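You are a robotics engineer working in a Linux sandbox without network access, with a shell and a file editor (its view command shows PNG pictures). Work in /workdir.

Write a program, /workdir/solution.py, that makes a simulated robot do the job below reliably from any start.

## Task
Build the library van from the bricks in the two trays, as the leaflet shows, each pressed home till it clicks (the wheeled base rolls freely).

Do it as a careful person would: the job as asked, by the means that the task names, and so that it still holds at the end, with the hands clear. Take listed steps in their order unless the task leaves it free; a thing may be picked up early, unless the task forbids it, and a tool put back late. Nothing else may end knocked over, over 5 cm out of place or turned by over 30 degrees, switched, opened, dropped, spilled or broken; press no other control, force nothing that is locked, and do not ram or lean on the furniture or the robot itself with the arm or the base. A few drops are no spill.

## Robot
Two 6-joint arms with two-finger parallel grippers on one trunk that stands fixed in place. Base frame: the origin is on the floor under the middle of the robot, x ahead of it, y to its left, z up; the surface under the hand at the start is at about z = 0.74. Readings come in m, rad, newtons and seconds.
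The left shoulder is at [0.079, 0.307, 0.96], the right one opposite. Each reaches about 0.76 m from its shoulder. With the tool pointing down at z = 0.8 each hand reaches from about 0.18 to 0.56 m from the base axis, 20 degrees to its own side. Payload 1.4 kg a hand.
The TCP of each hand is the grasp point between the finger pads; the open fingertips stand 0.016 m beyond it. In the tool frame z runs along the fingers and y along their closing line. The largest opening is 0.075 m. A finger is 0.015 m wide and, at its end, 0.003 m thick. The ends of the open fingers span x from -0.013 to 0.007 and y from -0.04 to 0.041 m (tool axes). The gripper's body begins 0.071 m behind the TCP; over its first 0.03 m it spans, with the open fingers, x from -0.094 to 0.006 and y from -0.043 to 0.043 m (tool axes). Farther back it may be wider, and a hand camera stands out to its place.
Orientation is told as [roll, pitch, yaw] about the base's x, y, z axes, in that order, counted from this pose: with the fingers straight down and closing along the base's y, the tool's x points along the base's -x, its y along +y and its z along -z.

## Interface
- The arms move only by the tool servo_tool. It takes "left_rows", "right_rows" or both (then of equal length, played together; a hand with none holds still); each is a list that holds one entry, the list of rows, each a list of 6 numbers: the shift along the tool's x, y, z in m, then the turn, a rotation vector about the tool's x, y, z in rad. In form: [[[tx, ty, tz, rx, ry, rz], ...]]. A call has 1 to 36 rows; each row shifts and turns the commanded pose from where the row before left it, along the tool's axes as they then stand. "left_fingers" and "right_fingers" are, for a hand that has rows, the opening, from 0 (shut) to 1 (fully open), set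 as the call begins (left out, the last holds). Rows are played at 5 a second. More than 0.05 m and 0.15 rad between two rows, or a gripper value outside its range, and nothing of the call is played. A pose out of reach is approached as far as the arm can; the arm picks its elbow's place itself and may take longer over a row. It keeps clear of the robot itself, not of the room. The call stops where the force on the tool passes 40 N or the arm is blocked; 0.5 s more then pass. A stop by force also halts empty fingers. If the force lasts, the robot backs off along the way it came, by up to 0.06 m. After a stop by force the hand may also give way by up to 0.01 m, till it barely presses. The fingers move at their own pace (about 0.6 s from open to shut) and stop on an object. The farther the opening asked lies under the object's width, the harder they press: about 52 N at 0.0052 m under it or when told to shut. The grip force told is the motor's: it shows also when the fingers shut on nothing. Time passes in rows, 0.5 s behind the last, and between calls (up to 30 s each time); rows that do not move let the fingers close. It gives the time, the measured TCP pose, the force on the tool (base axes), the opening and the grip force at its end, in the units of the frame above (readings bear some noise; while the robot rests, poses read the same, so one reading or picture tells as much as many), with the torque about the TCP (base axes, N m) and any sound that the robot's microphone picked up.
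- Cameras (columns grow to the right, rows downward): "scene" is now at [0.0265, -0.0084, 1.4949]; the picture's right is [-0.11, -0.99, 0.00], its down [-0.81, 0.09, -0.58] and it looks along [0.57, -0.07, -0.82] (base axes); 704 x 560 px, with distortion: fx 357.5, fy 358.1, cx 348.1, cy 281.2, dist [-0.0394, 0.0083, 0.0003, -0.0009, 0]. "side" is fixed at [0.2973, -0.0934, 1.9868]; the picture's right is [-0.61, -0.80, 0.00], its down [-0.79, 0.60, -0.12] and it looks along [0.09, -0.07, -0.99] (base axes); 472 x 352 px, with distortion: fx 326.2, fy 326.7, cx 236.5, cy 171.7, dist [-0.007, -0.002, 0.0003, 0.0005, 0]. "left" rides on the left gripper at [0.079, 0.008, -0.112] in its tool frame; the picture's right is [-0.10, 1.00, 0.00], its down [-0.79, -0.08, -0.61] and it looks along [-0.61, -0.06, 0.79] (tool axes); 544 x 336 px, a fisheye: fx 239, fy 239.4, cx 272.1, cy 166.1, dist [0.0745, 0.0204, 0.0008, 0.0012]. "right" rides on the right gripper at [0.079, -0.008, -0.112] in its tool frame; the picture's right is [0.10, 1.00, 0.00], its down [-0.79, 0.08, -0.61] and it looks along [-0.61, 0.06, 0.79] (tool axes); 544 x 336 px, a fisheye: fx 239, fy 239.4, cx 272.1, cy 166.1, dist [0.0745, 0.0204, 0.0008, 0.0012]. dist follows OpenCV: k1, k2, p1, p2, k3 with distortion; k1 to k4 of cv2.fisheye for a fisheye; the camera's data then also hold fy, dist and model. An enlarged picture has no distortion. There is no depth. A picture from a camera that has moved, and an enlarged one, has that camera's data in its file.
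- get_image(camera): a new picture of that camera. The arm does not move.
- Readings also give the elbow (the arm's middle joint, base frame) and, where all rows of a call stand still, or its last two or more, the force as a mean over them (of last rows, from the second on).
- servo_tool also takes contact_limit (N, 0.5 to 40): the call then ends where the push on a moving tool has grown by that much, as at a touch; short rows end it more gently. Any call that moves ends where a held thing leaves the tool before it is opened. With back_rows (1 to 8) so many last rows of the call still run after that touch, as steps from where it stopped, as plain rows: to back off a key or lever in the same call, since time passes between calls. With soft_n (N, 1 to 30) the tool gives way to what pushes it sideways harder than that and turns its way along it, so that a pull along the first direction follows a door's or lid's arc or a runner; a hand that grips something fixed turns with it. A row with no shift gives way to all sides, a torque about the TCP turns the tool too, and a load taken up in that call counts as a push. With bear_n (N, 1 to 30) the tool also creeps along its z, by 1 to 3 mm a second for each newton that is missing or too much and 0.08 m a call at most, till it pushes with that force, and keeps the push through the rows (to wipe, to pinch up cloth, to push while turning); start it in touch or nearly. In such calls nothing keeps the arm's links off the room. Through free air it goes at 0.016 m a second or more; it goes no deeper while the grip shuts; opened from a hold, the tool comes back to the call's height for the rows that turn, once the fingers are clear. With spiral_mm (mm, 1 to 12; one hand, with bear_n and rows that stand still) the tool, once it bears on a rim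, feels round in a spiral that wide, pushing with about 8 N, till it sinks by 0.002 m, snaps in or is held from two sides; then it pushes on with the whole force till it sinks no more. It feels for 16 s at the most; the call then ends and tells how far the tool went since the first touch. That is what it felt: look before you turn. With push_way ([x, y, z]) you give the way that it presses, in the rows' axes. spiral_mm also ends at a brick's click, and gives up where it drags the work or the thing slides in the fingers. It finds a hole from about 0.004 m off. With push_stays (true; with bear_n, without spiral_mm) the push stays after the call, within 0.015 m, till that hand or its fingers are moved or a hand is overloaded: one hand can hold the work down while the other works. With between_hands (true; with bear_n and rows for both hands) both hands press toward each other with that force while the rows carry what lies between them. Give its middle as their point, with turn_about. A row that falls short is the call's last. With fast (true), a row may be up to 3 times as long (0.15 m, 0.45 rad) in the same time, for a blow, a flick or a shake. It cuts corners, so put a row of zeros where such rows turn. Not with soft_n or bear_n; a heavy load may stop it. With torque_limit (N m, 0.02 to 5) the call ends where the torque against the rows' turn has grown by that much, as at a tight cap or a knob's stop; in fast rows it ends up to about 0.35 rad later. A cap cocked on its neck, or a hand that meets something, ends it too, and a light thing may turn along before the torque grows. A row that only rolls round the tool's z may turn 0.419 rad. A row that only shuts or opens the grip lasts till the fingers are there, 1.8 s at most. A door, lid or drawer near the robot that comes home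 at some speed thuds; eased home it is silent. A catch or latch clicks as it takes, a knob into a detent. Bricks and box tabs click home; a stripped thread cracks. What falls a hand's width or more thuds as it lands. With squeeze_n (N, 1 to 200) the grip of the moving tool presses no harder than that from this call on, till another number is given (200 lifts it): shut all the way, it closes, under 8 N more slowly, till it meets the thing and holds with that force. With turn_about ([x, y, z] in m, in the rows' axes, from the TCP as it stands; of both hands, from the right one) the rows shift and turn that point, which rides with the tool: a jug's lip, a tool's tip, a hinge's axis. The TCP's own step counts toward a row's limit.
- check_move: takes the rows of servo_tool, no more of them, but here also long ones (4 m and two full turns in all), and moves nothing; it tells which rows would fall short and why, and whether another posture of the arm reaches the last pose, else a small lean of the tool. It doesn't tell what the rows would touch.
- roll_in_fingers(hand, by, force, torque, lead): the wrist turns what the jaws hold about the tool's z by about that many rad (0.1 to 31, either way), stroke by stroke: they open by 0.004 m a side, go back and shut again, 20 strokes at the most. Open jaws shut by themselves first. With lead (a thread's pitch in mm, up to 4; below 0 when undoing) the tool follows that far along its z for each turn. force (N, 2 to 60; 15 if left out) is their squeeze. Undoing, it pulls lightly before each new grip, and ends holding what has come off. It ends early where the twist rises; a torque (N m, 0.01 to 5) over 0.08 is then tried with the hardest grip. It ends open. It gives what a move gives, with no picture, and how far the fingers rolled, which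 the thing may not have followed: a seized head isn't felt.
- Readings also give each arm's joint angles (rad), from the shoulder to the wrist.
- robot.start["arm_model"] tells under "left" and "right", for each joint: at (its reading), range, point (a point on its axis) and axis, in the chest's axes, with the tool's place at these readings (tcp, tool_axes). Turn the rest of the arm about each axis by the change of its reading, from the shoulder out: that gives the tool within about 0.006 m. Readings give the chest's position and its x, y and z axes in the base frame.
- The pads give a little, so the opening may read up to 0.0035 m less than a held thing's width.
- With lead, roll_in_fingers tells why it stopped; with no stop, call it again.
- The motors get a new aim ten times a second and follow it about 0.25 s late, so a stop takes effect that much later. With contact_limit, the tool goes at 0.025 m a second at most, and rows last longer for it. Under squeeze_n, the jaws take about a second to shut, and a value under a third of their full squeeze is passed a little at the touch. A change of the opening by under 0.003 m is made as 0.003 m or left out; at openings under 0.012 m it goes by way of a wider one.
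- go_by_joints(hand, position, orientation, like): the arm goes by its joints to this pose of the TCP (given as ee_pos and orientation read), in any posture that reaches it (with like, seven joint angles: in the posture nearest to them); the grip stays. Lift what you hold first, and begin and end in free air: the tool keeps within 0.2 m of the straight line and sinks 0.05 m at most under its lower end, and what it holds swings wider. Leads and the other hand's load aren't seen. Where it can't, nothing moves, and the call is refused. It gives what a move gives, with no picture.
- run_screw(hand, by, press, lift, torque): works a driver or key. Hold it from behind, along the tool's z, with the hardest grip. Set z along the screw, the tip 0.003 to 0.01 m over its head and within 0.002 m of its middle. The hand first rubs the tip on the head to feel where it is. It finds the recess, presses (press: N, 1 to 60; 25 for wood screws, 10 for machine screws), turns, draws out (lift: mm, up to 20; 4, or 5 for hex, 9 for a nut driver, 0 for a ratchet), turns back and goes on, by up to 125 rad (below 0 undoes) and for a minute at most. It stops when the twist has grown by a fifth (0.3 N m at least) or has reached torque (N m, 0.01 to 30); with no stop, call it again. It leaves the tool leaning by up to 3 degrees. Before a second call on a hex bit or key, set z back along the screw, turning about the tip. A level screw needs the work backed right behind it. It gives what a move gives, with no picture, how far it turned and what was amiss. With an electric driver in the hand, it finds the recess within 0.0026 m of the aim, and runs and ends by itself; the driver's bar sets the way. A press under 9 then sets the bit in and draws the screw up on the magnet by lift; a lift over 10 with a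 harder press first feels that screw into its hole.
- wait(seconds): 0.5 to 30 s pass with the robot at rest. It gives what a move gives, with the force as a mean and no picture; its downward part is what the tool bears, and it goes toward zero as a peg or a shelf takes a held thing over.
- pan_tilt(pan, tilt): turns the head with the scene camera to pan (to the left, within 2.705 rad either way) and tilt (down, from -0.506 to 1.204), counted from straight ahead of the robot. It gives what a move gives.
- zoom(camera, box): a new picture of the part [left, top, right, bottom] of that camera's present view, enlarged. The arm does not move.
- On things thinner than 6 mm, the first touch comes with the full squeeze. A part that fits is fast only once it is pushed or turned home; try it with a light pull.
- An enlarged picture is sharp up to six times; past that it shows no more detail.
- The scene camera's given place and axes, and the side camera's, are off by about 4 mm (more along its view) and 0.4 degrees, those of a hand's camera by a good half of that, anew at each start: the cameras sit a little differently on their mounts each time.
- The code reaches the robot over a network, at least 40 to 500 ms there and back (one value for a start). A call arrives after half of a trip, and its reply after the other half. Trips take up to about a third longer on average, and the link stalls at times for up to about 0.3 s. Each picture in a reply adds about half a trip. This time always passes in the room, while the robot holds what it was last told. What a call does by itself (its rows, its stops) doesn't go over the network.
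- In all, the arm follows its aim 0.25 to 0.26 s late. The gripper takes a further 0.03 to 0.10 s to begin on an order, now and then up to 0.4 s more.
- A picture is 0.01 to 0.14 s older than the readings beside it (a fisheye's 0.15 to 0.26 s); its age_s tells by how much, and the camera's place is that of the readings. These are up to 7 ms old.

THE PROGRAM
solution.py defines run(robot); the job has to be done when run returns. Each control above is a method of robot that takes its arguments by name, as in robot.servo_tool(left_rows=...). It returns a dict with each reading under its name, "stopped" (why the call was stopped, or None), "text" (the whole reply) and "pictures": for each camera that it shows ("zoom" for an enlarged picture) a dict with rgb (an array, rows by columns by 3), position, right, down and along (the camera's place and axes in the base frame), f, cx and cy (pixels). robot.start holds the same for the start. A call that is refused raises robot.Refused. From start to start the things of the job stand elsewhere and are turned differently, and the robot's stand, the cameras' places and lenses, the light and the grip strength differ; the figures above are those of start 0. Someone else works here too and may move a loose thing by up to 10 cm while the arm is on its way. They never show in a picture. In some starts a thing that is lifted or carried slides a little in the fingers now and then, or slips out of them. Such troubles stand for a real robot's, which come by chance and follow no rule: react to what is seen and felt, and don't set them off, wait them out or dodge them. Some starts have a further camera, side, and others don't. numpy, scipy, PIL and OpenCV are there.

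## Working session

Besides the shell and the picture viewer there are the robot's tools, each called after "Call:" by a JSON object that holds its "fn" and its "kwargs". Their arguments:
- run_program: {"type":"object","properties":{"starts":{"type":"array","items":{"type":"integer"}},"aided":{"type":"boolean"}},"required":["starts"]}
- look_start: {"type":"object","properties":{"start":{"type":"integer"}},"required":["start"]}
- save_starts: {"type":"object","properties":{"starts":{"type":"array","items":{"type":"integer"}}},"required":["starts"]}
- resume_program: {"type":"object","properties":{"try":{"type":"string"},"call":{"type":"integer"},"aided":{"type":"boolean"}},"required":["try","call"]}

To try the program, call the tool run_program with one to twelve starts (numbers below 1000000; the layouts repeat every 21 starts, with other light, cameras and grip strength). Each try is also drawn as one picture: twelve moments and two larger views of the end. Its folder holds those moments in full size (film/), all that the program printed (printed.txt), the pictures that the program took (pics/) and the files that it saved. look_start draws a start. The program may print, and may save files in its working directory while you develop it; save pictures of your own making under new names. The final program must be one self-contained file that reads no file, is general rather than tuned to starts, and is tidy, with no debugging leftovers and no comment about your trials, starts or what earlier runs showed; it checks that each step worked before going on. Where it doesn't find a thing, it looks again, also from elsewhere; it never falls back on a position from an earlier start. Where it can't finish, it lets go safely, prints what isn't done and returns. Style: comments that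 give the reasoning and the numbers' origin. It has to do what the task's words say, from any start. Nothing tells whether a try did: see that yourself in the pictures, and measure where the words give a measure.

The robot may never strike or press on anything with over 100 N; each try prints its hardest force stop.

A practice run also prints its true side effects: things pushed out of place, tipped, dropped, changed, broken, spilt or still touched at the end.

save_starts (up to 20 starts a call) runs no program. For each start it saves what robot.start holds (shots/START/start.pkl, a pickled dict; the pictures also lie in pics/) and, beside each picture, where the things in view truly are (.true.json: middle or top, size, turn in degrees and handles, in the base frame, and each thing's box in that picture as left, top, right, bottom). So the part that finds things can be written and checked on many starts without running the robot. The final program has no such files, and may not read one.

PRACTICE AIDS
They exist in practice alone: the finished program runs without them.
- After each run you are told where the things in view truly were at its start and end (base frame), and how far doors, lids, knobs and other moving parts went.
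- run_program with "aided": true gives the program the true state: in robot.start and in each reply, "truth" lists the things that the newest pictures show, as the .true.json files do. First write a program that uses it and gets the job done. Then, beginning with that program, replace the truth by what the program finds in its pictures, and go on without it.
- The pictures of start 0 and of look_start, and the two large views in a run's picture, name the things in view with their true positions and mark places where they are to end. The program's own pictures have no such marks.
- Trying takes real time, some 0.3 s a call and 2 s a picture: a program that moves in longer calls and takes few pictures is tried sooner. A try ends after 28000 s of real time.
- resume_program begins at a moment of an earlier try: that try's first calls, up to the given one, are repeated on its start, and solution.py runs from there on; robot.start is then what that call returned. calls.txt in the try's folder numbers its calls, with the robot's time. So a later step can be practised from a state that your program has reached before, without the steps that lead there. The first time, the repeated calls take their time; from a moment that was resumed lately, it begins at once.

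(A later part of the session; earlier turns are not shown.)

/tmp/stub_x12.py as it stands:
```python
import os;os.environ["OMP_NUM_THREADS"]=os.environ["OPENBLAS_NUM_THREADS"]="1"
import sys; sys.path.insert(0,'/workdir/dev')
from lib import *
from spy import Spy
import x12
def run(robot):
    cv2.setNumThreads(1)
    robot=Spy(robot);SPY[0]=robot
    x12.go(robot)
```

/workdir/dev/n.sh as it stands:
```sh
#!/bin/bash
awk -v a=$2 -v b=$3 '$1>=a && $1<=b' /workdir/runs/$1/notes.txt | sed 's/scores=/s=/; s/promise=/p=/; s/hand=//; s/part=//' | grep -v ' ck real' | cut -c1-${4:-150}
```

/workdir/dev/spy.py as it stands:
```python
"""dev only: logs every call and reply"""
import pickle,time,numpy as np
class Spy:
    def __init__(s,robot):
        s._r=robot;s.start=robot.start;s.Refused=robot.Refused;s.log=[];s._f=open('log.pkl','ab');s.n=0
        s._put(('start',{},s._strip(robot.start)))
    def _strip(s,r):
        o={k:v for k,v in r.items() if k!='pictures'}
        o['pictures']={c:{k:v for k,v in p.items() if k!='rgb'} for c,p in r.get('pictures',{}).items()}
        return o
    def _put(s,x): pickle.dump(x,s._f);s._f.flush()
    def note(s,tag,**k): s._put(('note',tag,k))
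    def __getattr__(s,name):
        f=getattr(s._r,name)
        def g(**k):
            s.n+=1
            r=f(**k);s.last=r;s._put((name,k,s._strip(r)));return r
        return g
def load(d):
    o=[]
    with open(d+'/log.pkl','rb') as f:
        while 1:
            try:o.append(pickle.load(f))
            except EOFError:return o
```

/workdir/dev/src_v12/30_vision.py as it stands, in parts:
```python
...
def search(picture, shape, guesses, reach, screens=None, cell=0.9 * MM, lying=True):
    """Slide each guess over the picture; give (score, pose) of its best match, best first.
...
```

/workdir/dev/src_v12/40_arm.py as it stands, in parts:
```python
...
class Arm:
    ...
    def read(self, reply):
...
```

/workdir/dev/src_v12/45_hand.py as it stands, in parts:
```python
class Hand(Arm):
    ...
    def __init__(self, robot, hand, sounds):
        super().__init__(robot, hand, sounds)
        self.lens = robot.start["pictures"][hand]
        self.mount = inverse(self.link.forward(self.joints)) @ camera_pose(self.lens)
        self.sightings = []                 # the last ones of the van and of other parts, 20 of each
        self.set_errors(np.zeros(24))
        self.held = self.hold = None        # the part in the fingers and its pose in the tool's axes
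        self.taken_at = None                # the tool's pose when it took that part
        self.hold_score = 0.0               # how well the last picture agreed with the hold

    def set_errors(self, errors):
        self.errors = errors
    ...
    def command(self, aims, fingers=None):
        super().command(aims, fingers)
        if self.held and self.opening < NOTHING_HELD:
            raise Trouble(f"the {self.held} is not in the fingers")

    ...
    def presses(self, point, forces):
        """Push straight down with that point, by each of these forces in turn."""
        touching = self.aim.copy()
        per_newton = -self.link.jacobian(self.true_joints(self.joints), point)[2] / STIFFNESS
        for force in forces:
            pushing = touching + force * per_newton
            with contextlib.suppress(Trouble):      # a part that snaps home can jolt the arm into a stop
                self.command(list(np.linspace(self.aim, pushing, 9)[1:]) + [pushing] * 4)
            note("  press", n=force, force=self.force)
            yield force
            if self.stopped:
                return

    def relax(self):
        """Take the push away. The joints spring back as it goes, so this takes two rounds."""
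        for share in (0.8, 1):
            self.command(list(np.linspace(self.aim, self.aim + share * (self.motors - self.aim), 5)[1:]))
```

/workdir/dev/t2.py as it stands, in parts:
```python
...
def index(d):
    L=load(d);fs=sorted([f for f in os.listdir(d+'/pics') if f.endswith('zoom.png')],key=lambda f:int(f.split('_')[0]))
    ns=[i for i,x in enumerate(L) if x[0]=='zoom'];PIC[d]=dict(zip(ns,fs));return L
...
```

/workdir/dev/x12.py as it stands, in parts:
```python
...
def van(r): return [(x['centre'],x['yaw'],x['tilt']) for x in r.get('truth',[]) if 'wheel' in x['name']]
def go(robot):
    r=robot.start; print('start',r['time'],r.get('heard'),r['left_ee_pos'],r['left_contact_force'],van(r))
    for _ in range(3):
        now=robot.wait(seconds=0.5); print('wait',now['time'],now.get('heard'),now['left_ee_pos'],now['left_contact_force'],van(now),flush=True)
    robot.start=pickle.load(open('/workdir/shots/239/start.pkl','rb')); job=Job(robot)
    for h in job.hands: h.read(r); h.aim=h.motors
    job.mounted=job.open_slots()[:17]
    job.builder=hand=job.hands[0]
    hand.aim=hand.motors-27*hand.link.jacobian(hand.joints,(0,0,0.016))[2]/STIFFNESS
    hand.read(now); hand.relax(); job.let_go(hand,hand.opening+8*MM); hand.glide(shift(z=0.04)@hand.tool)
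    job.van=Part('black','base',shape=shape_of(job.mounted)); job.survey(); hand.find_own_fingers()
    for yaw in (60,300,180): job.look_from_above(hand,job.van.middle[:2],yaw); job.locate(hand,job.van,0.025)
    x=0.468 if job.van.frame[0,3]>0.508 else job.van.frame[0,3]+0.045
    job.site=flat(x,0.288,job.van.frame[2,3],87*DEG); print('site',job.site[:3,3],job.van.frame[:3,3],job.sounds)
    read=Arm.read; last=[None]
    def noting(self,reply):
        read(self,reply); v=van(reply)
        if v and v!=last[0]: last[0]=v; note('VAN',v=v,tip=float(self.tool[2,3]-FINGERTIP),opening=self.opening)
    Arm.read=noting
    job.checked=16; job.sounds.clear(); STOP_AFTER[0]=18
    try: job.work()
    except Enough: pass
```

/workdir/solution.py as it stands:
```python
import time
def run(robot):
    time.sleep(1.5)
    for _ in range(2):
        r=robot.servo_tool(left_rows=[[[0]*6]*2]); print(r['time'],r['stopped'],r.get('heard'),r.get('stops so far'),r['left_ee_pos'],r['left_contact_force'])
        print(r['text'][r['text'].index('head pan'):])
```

Call:
{"fn": "resume_program", "kwargs": {"try": "066_start239", "call": 1250}}

```text
start 239: the program ran to its end; ended at 2345 s after 2 calls; force stops 0; side effects: van is still touched; van is still touched; van is still touched; picture: runs/074_start239/film.png
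truly, at the start (base frame, m): black wheeled base middle [0.58, 0.006, 0.758], turned 165.0 degrees; teal two-by-four brick middle [0.553, -0.528, 0.752], turned -28.0 degrees; teal two-by-four brick middle [0.646, -0.339, 0.758], turned -79.0 degrees; teal two-by-four brick middle [0.609, 0.338, 0.758], turned -76.0 degrees; teal two-by-four sloped brick middle [0.43, 0.005, 0.752], turned -179.0 degrees; red one-by-two brick middle [0.68, 0.4, 0.758], turned -156.0 degrees; yellow one-by-two brick middle [0.575, 0.253, 0.758], turned -77.0 degrees; blue one-by-two brick middle [0.374, 0.374, 0.752], turned 158.0 degrees; green one-by-two brick middle [0.432, -0.215, 0.758], turned 148.0 degrees; purple one-by-two brick middle [0.431, -0.354, 0.758], turned 78.0 degrees; orange one-by-two brick middle [0.56, 0.407, 0.758], turned 169.0 degrees; white one-by-two window frame middle [0.531, -0.088, 0.761], turned 141.0 degrees; white one-by-two window frame middle [0.361, -0.37, 0.761], turned 89.0 degrees; white one-by-four window frame middle [0.576, -0.32, 0.767], turned -174.0 degrees; white one-by-four window frame middle [0.701, 0.011, 0.761], turned -57.0 degrees; teal two-by-four building plate middle [0.595, 0.133, 0.745], turned -115.0 degrees
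truly, at the end (base frame, m): black wheeled base middle [0.472, 0.253, 0.764], turned 86.0 degrees; teal two-by-four brick middle [0.454, 0.222, 0.79], turned 86.0 degrees; teal two-by-four brick middle [0.473, 0.269, 0.79], turned 176.0 degrees; teal two-by-four brick middle [0.486, 0.22, 0.79], turned 86.0 degrees; teal two-by-four sloped brick middle [0.475, 0.301, 0.79], turned 86.0 degrees; yellow one-by-two brick middle [0.471, 0.229, 0.809], turned -4.0 degrees; white one-by-two window frame middle [0.449, 0.271, 0.819], turned -94.0 degrees; white one-by-four window frame middle [0.475, 0.293, 0.818], turned -4.0 degrees; white one-by-four window frame middle [0.469, 0.197, 0.818], turned 176.0 degrees; teal two-by-four building plate middle [0.486, 0.22, 0.841], turned 86.0 degrees; teal two-by-four building plate middle [0.454, 0.222, 0.841], turned -94.0 degrees; white three-by-four building plate middle [0.474, 0.277, 0.841], turned 176.0 degrees; yellow two-by-two sloped brick middle [0.438, 0.082, 0.752], turned 119.0 degrees; yellow two-by-two sloped brick middle [0.537, 0.509, 0.752], turned -121.0 degrees; orange round brick middle [0.51, 0.097, 0.752], turned 105.0 degrees; toy wheel middle [0.435, 0.304, 0.76], turned to -84.6 degrees (shut 0.0, open 360.0)
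truly, parts that move: toy wheel turns from 0 (shut) to 360 (open) degrees: -83 at the start, -84.7 to -83 on the way, -84.6 at the end
2344.1 None click None [0.4731, 0.2766, 0.8513] [-0.3, -0.1, 5.3]
head pan, tilt: [0.0, 1.002]
heard: click
2345.2 None None None [0.4731, 0.2766, 0.8513] [0.2, 0.5, 5.9]
head pan, tilt: [0.0, 1.002]
```

```bash
cd /workdir && python - <<'EOF'
def sub(f,a,b):
    s=open(f).read(); assert s.count(a)==1,(f,a,s.count(a)); open(f,'w').write(s.replace(a,b))
f='src/45_hand.py'
sub(f,'''agreed with the hold
''','''agreed with the hold
        self.push = 0.0                     # the force with which it has been told to press
''')
sub(f,'''            pushing = touching + force * per_newton
''','''            pushing, self.push = touching + force * per_newton, force
''')
s=open(f).read(); i=s.index('    def relax(self):')
open(f,'w').write(s[:i]+'''    def ease_off(self, share):
        self.command(list(np.linspace(self.aim, self.aim + share * (self.motors - self.aim), 5)[1:]))

    def relax(self):
        """Take the push away. The joints spring back as it goes, so this takes more than one round.

        A part that snaps home adds up to 23 N for a moment, and a stop that falls between two moves is not told.
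        The push is then gone already, and taking it away again would hoist the van. A short first round shows that.
        """
        push, self.push = self.push, 0.0
        if push > 17:
            self.ease_off(0.2)
            note("  eased", n=push, force=self.force)
            if self.force[2] < 0.3 * push:
                self.aim = self.motors
        self.ease_off(0.8)
        self.ease_off(1)
''')
sub('dev/x12.py','''    for _ in range(3):
        now=robot.wait(seconds=0.5); print('wait',now['time'],now.get('heard'),now['left_ee_pos'],now['left_contact_force'],van(now),flush=True)
''','''    import time; time.sleep(1); robot.zoom(camera='left',box=[220,150,320,250])
''')
sub('dev/x12.py','hand.read(now); hand.relax()','hand.push=27; hand.relax()')
sub('dev/x12.py','x,0.288,','x,0.26,')
import glob,re,numpy as np
R=[]
for p in glob.glob('runs/0[3-6]*/notes.txt'):
    last=''
    for l in open(p):
        m=re.search(r'press n=(\S+) force=\[\S+ \S+ (\S+)\]',l)
        if m and float(m[1])>17 and 'STOPPED' not in last: R.append((float(m[2])/float(m[1]),p.split('/')[1],l.strip()))
        last=l
R.sort(); print(len(R),np.percentile([r[0] for r in R],[1,5,50,95])); print(*R[:10],sep='\n')
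EOF
cp /tmp/stub_x12.py solution.py; python -c "import solution"
```

```text
1826 [0.84478114 0.91851852 1.00333333 1.13809524]
(0.05238095238095238, '031_start75', '304   press n=21 force=[-1.4 0.5 1.1]')
(0.07272727272727272, '031_start75', '305   press n=33 force=[0.4 0.4 2.4]')
(0.3444444444444445, '031_start75', '343   press n=27 force=[2.4 0.5 9.3]')
(0.35833333333333334, '032_start103', '1058   press n=24 force=[1.8 0.2 8.6]')
(0.3952380952380953, '062_start187', '830   press n=21 force=[3.3 3 8.3]')
(0.4033333333333333, '031_start75', '344   press n=30 force=[0.3 -0.8 12.1]')
(0.4363636363636364, '031_start75', '345   press n=33 force=[2.5 0.9 14.4]')
(0.49583333333333335, '032_start103', '1209   press n=24 force=[0.1 -1.1 11.9]')
(0.5515151515151515, '062_start187', '831   press n=33 force=[0.1 2.1 18.2]')
(0.5696969696969697, '032_start103', '1059   press n=33 force=[3.8 0.6 18.8]')
```

Call:
{"fn": "resume_program", "kwargs": {"try": "066_start239", "call": 1250, "aided": true}}

```text
start 239: the program crashed; ended at 2341 s after 0 calls; force stops 0; side effects: van is still touched; van is still touched; van is still touched; picture: runs/075_start239/film.png
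truly, at the start (base frame, m): black wheeled base middle [0.58, 0.006, 0.758], turned 165.0 degrees; teal two-by-four brick middle [0.553, -0.528, 0.752], turned -28.0 degrees; teal two-by-four brick middle [0.646, -0.339, 0.758], turned -79.0 degrees; teal two-by-four brick middle [0.609, 0.338, 0.758], turned -76.0 degrees; teal two-by-four sloped brick middle [0.43, 0.005, 0.752], turned -179.0 degrees; red one-by-two brick middle [0.68, 0.4, 0.758], turned -156.0 degrees; yellow one-by-two brick middle [0.575, 0.253, 0.758], turned -77.0 degrees; blue one-by-two brick middle [0.374, 0.374, 0.752], turned 158.0 degrees; green one-by-two brick middle [0.432, -0.215, 0.758], turned 148.0 degrees; purple one-by-two brick middle [0.431, -0.354, 0.758], turned 78.0 degrees; orange one-by-two brick middle [0.56, 0.407, 0.758], turned 169.0 degrees; white one-by-two window frame middle [0.531, -0.088, 0.761], turned 141.0 degrees; white one-by-two window frame middle [0.361, -0.37, 0.761], turned 89.0 degrees; white one-by-four window frame middle [0.576, -0.32, 0.767], turned -174.0 degrees; white one-by-four window frame middle [0.701, 0.011, 0.761], turned -57.0 degrees; teal two-by-four building plate middle [0.595, 0.133, 0.745], turned -115.0 degrees
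truly, at the end (base frame, m): black wheeled base middle [0.472, 0.253, 0.764], turned 86.0 degrees; teal two-by-four brick middle [0.454, 0.222, 0.79], turned 86.0 degrees; teal two-by-four brick middle [0.473, 0.269, 0.79], turned 176.0 degrees; teal two-by-four brick middle [0.486, 0.22, 0.79], turned 86.0 degrees; teal two-by-four sloped brick middle [0.475, 0.301, 0.79], turned 86.0 degrees; yellow one-by-two brick middle [0.471, 0.229, 0.809], turned -4.0 degrees; white one-by-two window frame middle [0.449, 0.271, 0.819], turned -94.0 degrees; white one-by-four window frame middle [0.475, 0.293, 0.818], turned -4.0 degrees; white one-by-four window frame middle [0.469, 0.197, 0.818], turned 176.0 degrees; teal two-by-four building plate middle [0.486, 0.22, 0.841], turned 86.0 degrees; teal two-by-four building plate middle [0.454, 0.222, 0.841], turned -94.0 degrees; white three-by-four building plate middle [0.474, 0.277, 0.844], turned 176.0 degrees; yellow two-by-two sloped brick middle [0.438, 0.082, 0.752], turned 119.0 degrees; yellow two-by-two sloped brick middle [0.537, 0.509, 0.752], turned -121.0 degrees; orange round brick middle [0.51, 0.097, 0.752], turned 105.0 degrees; toy wheel middle [0.435, 0.305, 0.76], turned to -83.0 degrees (shut 0.0, open 360.0)
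truly, parts that move: toy wheel turns from 0 (shut) to 360 (open) degrees: -83 at the start, -83 to -83 on the way, -83 at the end
Traceback (most recent call last):
  File "solution.py", line 9, in run
    x12.go(robot)
    ~~~~~~^^^^^^^
  File "/workdir/dev/x12.py", line 7, in go
    r=robot.start; print('start',r['time'],r.get('heard'),r['left_ee_pos'],r['left_contact_force'],van(r))
                                                                                                   ~~~^^^
  File "/workdir/dev/x12.py", line 5, in van
    def van(r): return [(x['centre'],x['yaw'],x['tilt']) for x in r.get('truth',[]) if 'wheel' in x['name']]
                                     ~^^^^^^^
KeyError: 'yaw'
```

```bash
cd /workdir; d=$(ls runs | tail -1); echo $d; python - <<EOF
import sys; sys.path.insert(0,'dev')
import spy
L=spy.load('runs/$d')
for i,(n,k,r) in enumerate(L[:9]): print(i,n,r.get('stopped'),r.get('heard'),r.get('left_ee_pos'),r.get('left_contact_force'),[(x['centre'],x['tilt']) for x in r.get('truth',[]) if 'wheeled' in x['name']])
EOF
bash dev/n.sh $d 0 400 130 | grep "VAN\|eased\|PICK\|PUT\|down\|HEARD\|TROUBLE\|at grip\|SEATED\|LATCHED" | head -70
```

```text
075_start239
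0 start None None [0.4688, 0.276, 0.8443] [-1.9, 0.6, 29.8] [([0.472, 0.253, 0.764], 0)]awk: fatal: cannot open file `/workdir/runs/075_start239/notes.txt' for reading: No such file or directory
```

```bash
cd /workdir && sed -i "s/if 'wheel' in x/if 'wheeled' in x/" dev/x12.py
```

```text
(no output)
```

Call:
{"fn": "resume_program", "kwargs": {"try": "066_start239", "call": 1250, "aided": true}}

```text
start 239: the program ran to its end; ended at 2687 s after 167 calls; force stops 0; side effects: none; picture: runs/076_start239/film.png
truly, at the start (base frame, m): black wheeled base middle [0.58, 0.006, 0.758], turned 165.0 degrees; teal two-by-four brick middle [0.553, -0.528, 0.752], turned -28.0 degrees; teal two-by-four brick middle [0.646, -0.339, 0.758], turned -79.0 degrees; teal two-by-four brick middle [0.609, 0.338, 0.758], turned -76.0 degrees; teal two-by-four sloped brick middle [0.43, 0.005, 0.752], turned -179.0 degrees; red one-by-two brick middle [0.68, 0.4, 0.758], turned -156.0 degrees; yellow one-by-two brick middle [0.575, 0.253, 0.758], turned -77.0 degrees; blue one-by-two brick middle [0.374, 0.374, 0.752], turned 158.0 degrees; green one-by-two brick middle [0.432, -0.215, 0.758], turned 148.0 degrees; purple one-by-two brick middle [0.431, -0.354, 0.758], turned 78.0 degrees; orange one-by-two brick middle [0.56, 0.407, 0.758], turned 169.0 degrees; white one-by-two window frame middle [0.531, -0.088, 0.761], turned 141.0 degrees; white one-by-two window frame middle [0.361, -0.37, 0.761], turned 89.0 degrees; white one-by-four window frame middle [0.576, -0.32, 0.767], turned -174.0 degrees; white one-by-four window frame middle [0.701, 0.011, 0.761], turned -57.0 degrees; teal two-by-four building plate middle [0.595, 0.133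, 0.745], turned -115.0 degrees
truly, at the end (base frame, m): black wheeled base middle [0.517, 0.254, 0.764], turned -92.0 degrees; teal two-by-four brick middle [0.534, 0.285, 0.79], turned -92.0 degrees; teal two-by-four brick middle [0.516, 0.238, 0.79], turned -2.0 degrees; teal two-by-four brick middle [0.502, 0.286, 0.79], turned -92.0 degrees; teal two-by-four sloped brick middle [0.515, 0.206, 0.79], turned -92.0 degrees; red one-by-two brick middle [0.518, 0.294, 0.809], turned -2.0 degrees; yellow one-by-two brick middle [0.518, 0.278, 0.809], turned 178.0 degrees; green one-by-two brick middle [0.518, 0.294, 0.828], turned 178.0 degrees; white one-by-two window frame middle [0.492, 0.238, 0.818], turned 88.0 degrees; white one-by-four window frame middle [0.516, 0.214, 0.818], turned 178.0 degrees; white one-by-four window frame middle [0.519, 0.31, 0.818], turned -2.0 degrees; teal two-by-four building plate middle [0.502, 0.286, 0.841], turned -92.0 degrees; teal two-by-four building plate middle [0.534, 0.285, 0.841], turned 88.0 degrees; white three-by-four building plate middle [0.516, 0.23, 0.841], turned -2.0 degrees; yellow two-by-two sloped brick middle [0.517, 0.27, 0.854], turned 88.0 degrees; yellow two-by-two sloped brick middle [0.537, 0.509, 0.752], turned -121.0 degrees
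truly, parts that move: toy wheel turns from 0 (shut) to 360 (open) degrees: -83 at the start, -86.3 to -36 on the way, -45.1 at the end
start 2341.1 None [0.4688, 0.276, 0.8443] [-1.9, 0.6, 29.8] [([0.472, 0.253, 0.764], 86.0, 0)]
site [0.528 0.26  0.746] [0.483 0.251 0.746] []
The white plate 3x4 at (1.5, 0) has given no click of its own, but it has been pressed and sits flush.
```

```bash
cd /workdir; d=$(ls runs | tail -1); echo $d; python - <<EOF
import sys; sys.path.insert(0,'dev')
import spy
L=spy.load('runs/$d')
for i,(n,k,r) in enumerate(L[:9]): print(i,n,r.get('stopped'),r.get('heard'),r.get('left_ee_pos'),r.get('left_contact_force'),[(x['centre'],x['tilt']) for x in r.get('truth',[]) if 'wheeled' in x['name']])
EOF
bash dev/n.sh $d 0 400 130 | grep "VAN\|eased\|PICK\|PUT\|down\|HEARD\|TROUBLE\|at grip\|SEATED\|LATCHED" | head -70
```

```text
076_start239
0 start None None [0.4688, 0.276, 0.8443] [-1.9, 0.6, 29.8] [([0.472, 0.253, 0.764], 0)]
1 zoom None None None None [([0.472, 0.253, 0.764], 0)]
2 servo_tool None None [0.4736, 0.2764, 0.8524] [-0.1, 0.6, 2.6] [([0.472, 0.253, 0.764], 0)]
3 servo_tool None None [0.4736, 0.2764, 0.8525] [-0.2, 0.6, 1.8] [([0.472, 0.253, 0.764], 0)]
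4 servo_tool None None [0.4736, 0.2764, 0.8525] [-0.6, 0.1, 0.5] [([0.472, 0.253, 0.764], 0)]
5 servo_tool None None [0.473, 0.2769, 0.853] [0.6, -0.1, 0.1] [([0.472, 0.255, 0.764], 0)]
6 servo_tool None None [0.472, 0.2772, 0.8969] [-1.3, 0.3, -1.2] [([0.472, 0.255, 0.764], 0)]
7 servo_tool None None [0.4714, 0.2783, 0.9378] [-0.9, 0.2, -0.6] [([0.472, 0.255, 0.764], 0)]
8 servo_tool None None [0.2961, 0.428, 1.0555] [-0.2, 0.2, 0.2] [([0.472, 0.255, 0.764], 0)]
2   eased n=27 force=[-0.1 0.6 2.6]
26 PICK left black base cost=0 reach=0.425
27 VAN v=[([0.472, 0.255, 0.764], 86.0, 0)] tip=0.879 opening=0.0748
32   at grip miss=[1.1 -0.6 -4.1 -0.0 0.2 -0.3] force=[-2.5 0.8 1.4]
33   at grip miss=[1.1 -0.8 -3.3 0.1 0.2 -0.2] force=[-2.2 0.5 3.5]
34   at grip miss=[0.3 -0.9 -3.3 0.1 0.2 -0.1] force=[0.7 0 4.9]
36 VAN v=[([0.467, 0.256, 0.784], 86.0, 2)] tip=0.788 opening=0.0633
37 PUT left black base at=[527.5 260.0 745.9 -0.0 -0.0 -93.0]
38 VAN v=[([0.503, 0.264, 0.793], -110.0, 0)] tip=0.796 opening=0.0633
39 VAN v=[([0.518, 0.269, 0.794], -92.0, 1)] tip=0.797 opening=0.0633
41 VAN v=[([0.521, 0.264, 0.764], -92.0, 0)] tip=0.767 opening=0.0633
41   down miss=[-1.4 -1.2 2.4 0.2 -0.2 -0.1] force=[-1.9 0 -1]
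42 VAN v=[([0.516, 0.265, 0.764], -92.0, 0)] tip=0.767 opening=0.075
52 VAN v=[([0.516, 0.264, 0.764], -92.0, 0)] tip=0.848 opening=0.0129
53 VAN v=[([0.516, 0.263, 0.764], -92.0, 0)] tip=0.837 opening=0.0129
56   eased n=33 force=[-4.1 -0.7 27.9]
57 VAN v=[([0.516, 0.262, 0.764], -92.0, 0)] tip=0.845 opening=0.0129
66 VAN v=[([0.516, 0.259, 0.764], -92.0, 0)] tip=0.849 opening=0.0129
71   eased n=33 force=[-5.4 0.4 26.2]
72 VAN v=[([0.516, 0.258, 0.764], -92.0, 0)] tip=0.845 opening=0.0129
81 VAN v=[([0.516, 0.256, 0.764], -92.0, 0)] tip=0.837 opening=0.0129
83 VAN v=[([0.517, 0.256, 0.764], -92.0, 0)] tip=0.837 opening=0.0129
84   eased n=33 force=[-1.7 -0.5 25.9]
94 VAN v=[([0.517, 0.255, 0.764], -92.0, 0)] tip=0.849 opening=0.0129
99   eased n=33 force=[-4.1 0.6 26.6]
109 VAN v=[([0.517, 0.254, 0.764], -92.0, 0)] tip=0.849 opening=0.0129
114   eased n=33 force=[-2.7 0.3 25.9]
115 VAN v=[([0.517, 0.253, 0.764], -92.0, 0)] tip=0.845 opening=0.0129
117 LATCHED left=1
124 PICK left yellow slope 2x2 cost=0.15 reach=0.449
131   at grip miss=[-0.7 0.8 -2.9 -0.2 -0.5 -0.3] force=[2.2 -0.3 0.1]
132   at grip miss=[-0.0 -0.2 -0.4 0.0 -0.1 0.2] force=[-2 2.6 -0.1]
160 HEARD what=click
160 VAN v=[([0.517, 0.254, 0.764], -92.0, 0)] tip=0.848 opening=0.0305
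164 SEATED
167 LATCHED left=0
```

```bash
cd /workdir && python dev/build.py && cp solution.py /tmp/solution_v13.py && cp -r src dev/src_v13 && diff /tmp/solution_v12.py solution.py; python -c "import solution"; grep -c "note(\|checkpoint\|open(" solution.py; awk 'length>120' solution.py | wc -l
```

```text
/workdir/solution.py 2881 lines
914a915,919
>     def built(self):
>         """The height of what has been built on it, which a hand has to come and go over."""
>         return self.shape.high[2] - SHAPES[self.kind].high[2]
> 
>     @property
1311a1317
>         self.push = 0.0                     # the force with which it has been told to press
1443c1449
<             pushing = touching + force * per_newton
---
>             pushing, self.push = touching + force * per_newton, force
1449a1456,1458
>     def ease_off(self, share):
>         self.command(list(np.linspace(self.aim, self.aim + share * (self.motors - self.aim), 5)[1:]))
> 
1451,1453c1460,1471
<         """Take the push away. The joints spring back as it goes, so this takes two rounds."""
<         for share in (0.8, 1):
<             self.command(list(np.linspace(self.aim, self.aim + share * (self.motors - self.aim), 5)[1:]))
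---
>         """Take the push away. The joints spring back as it goes, so this takes more than one round.
> 
>         A part that snaps home adds up to 23 N for a moment, and a stop that falls between two moves is not told.
>         The push is then gone already, and taking it away again would hoist the van. A short first round shows that.
>         """
>         push, self.push = self.push, 0.0
>         if push > 17:
>             self.ease_off(0.2)
>             if self.force[2] < 0.3 * push:
>                 self.aim = self.motors
>         self.ease_off(0.8)
>         self.ease_off(1)
1815c1833
<         self.travel(hand, hand.joints_for(tools[0] @ shift(z=-FIRST_LOOK)), FULL_OPENING)
---
>         self.travel(hand, hand.joints_for(tools[0] @ shift(z=-FIRST_LOOK - part.built)), FULL_OPENING)
1823c1841
<             hand.poise(tool @ shift(z=-LAST_LOOK), tool, opening)
---
>             hand.poise(tool @ shift(z=-LAST_LOOK - part.built), tool, opening)
1896c1914
<         self.let_go(hand, self.opening_for(hand.tool, hand.opening, self.obstacles(part))[0])
---
>         self.let_go(hand, self.opening_for(hand.tool, hand.opening, self.obstacles(part))[0], part.built)
1900c1918
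<     def let_go(hand, opening):
---
>     def let_go(hand, opening, farther=0.0):
1903c1921
<         hand.glide(hand.tool @ shift(z=-0.045))
---
>         hand.glide(hand.tool @ shift(z=-0.045 - farther))
0
0
```

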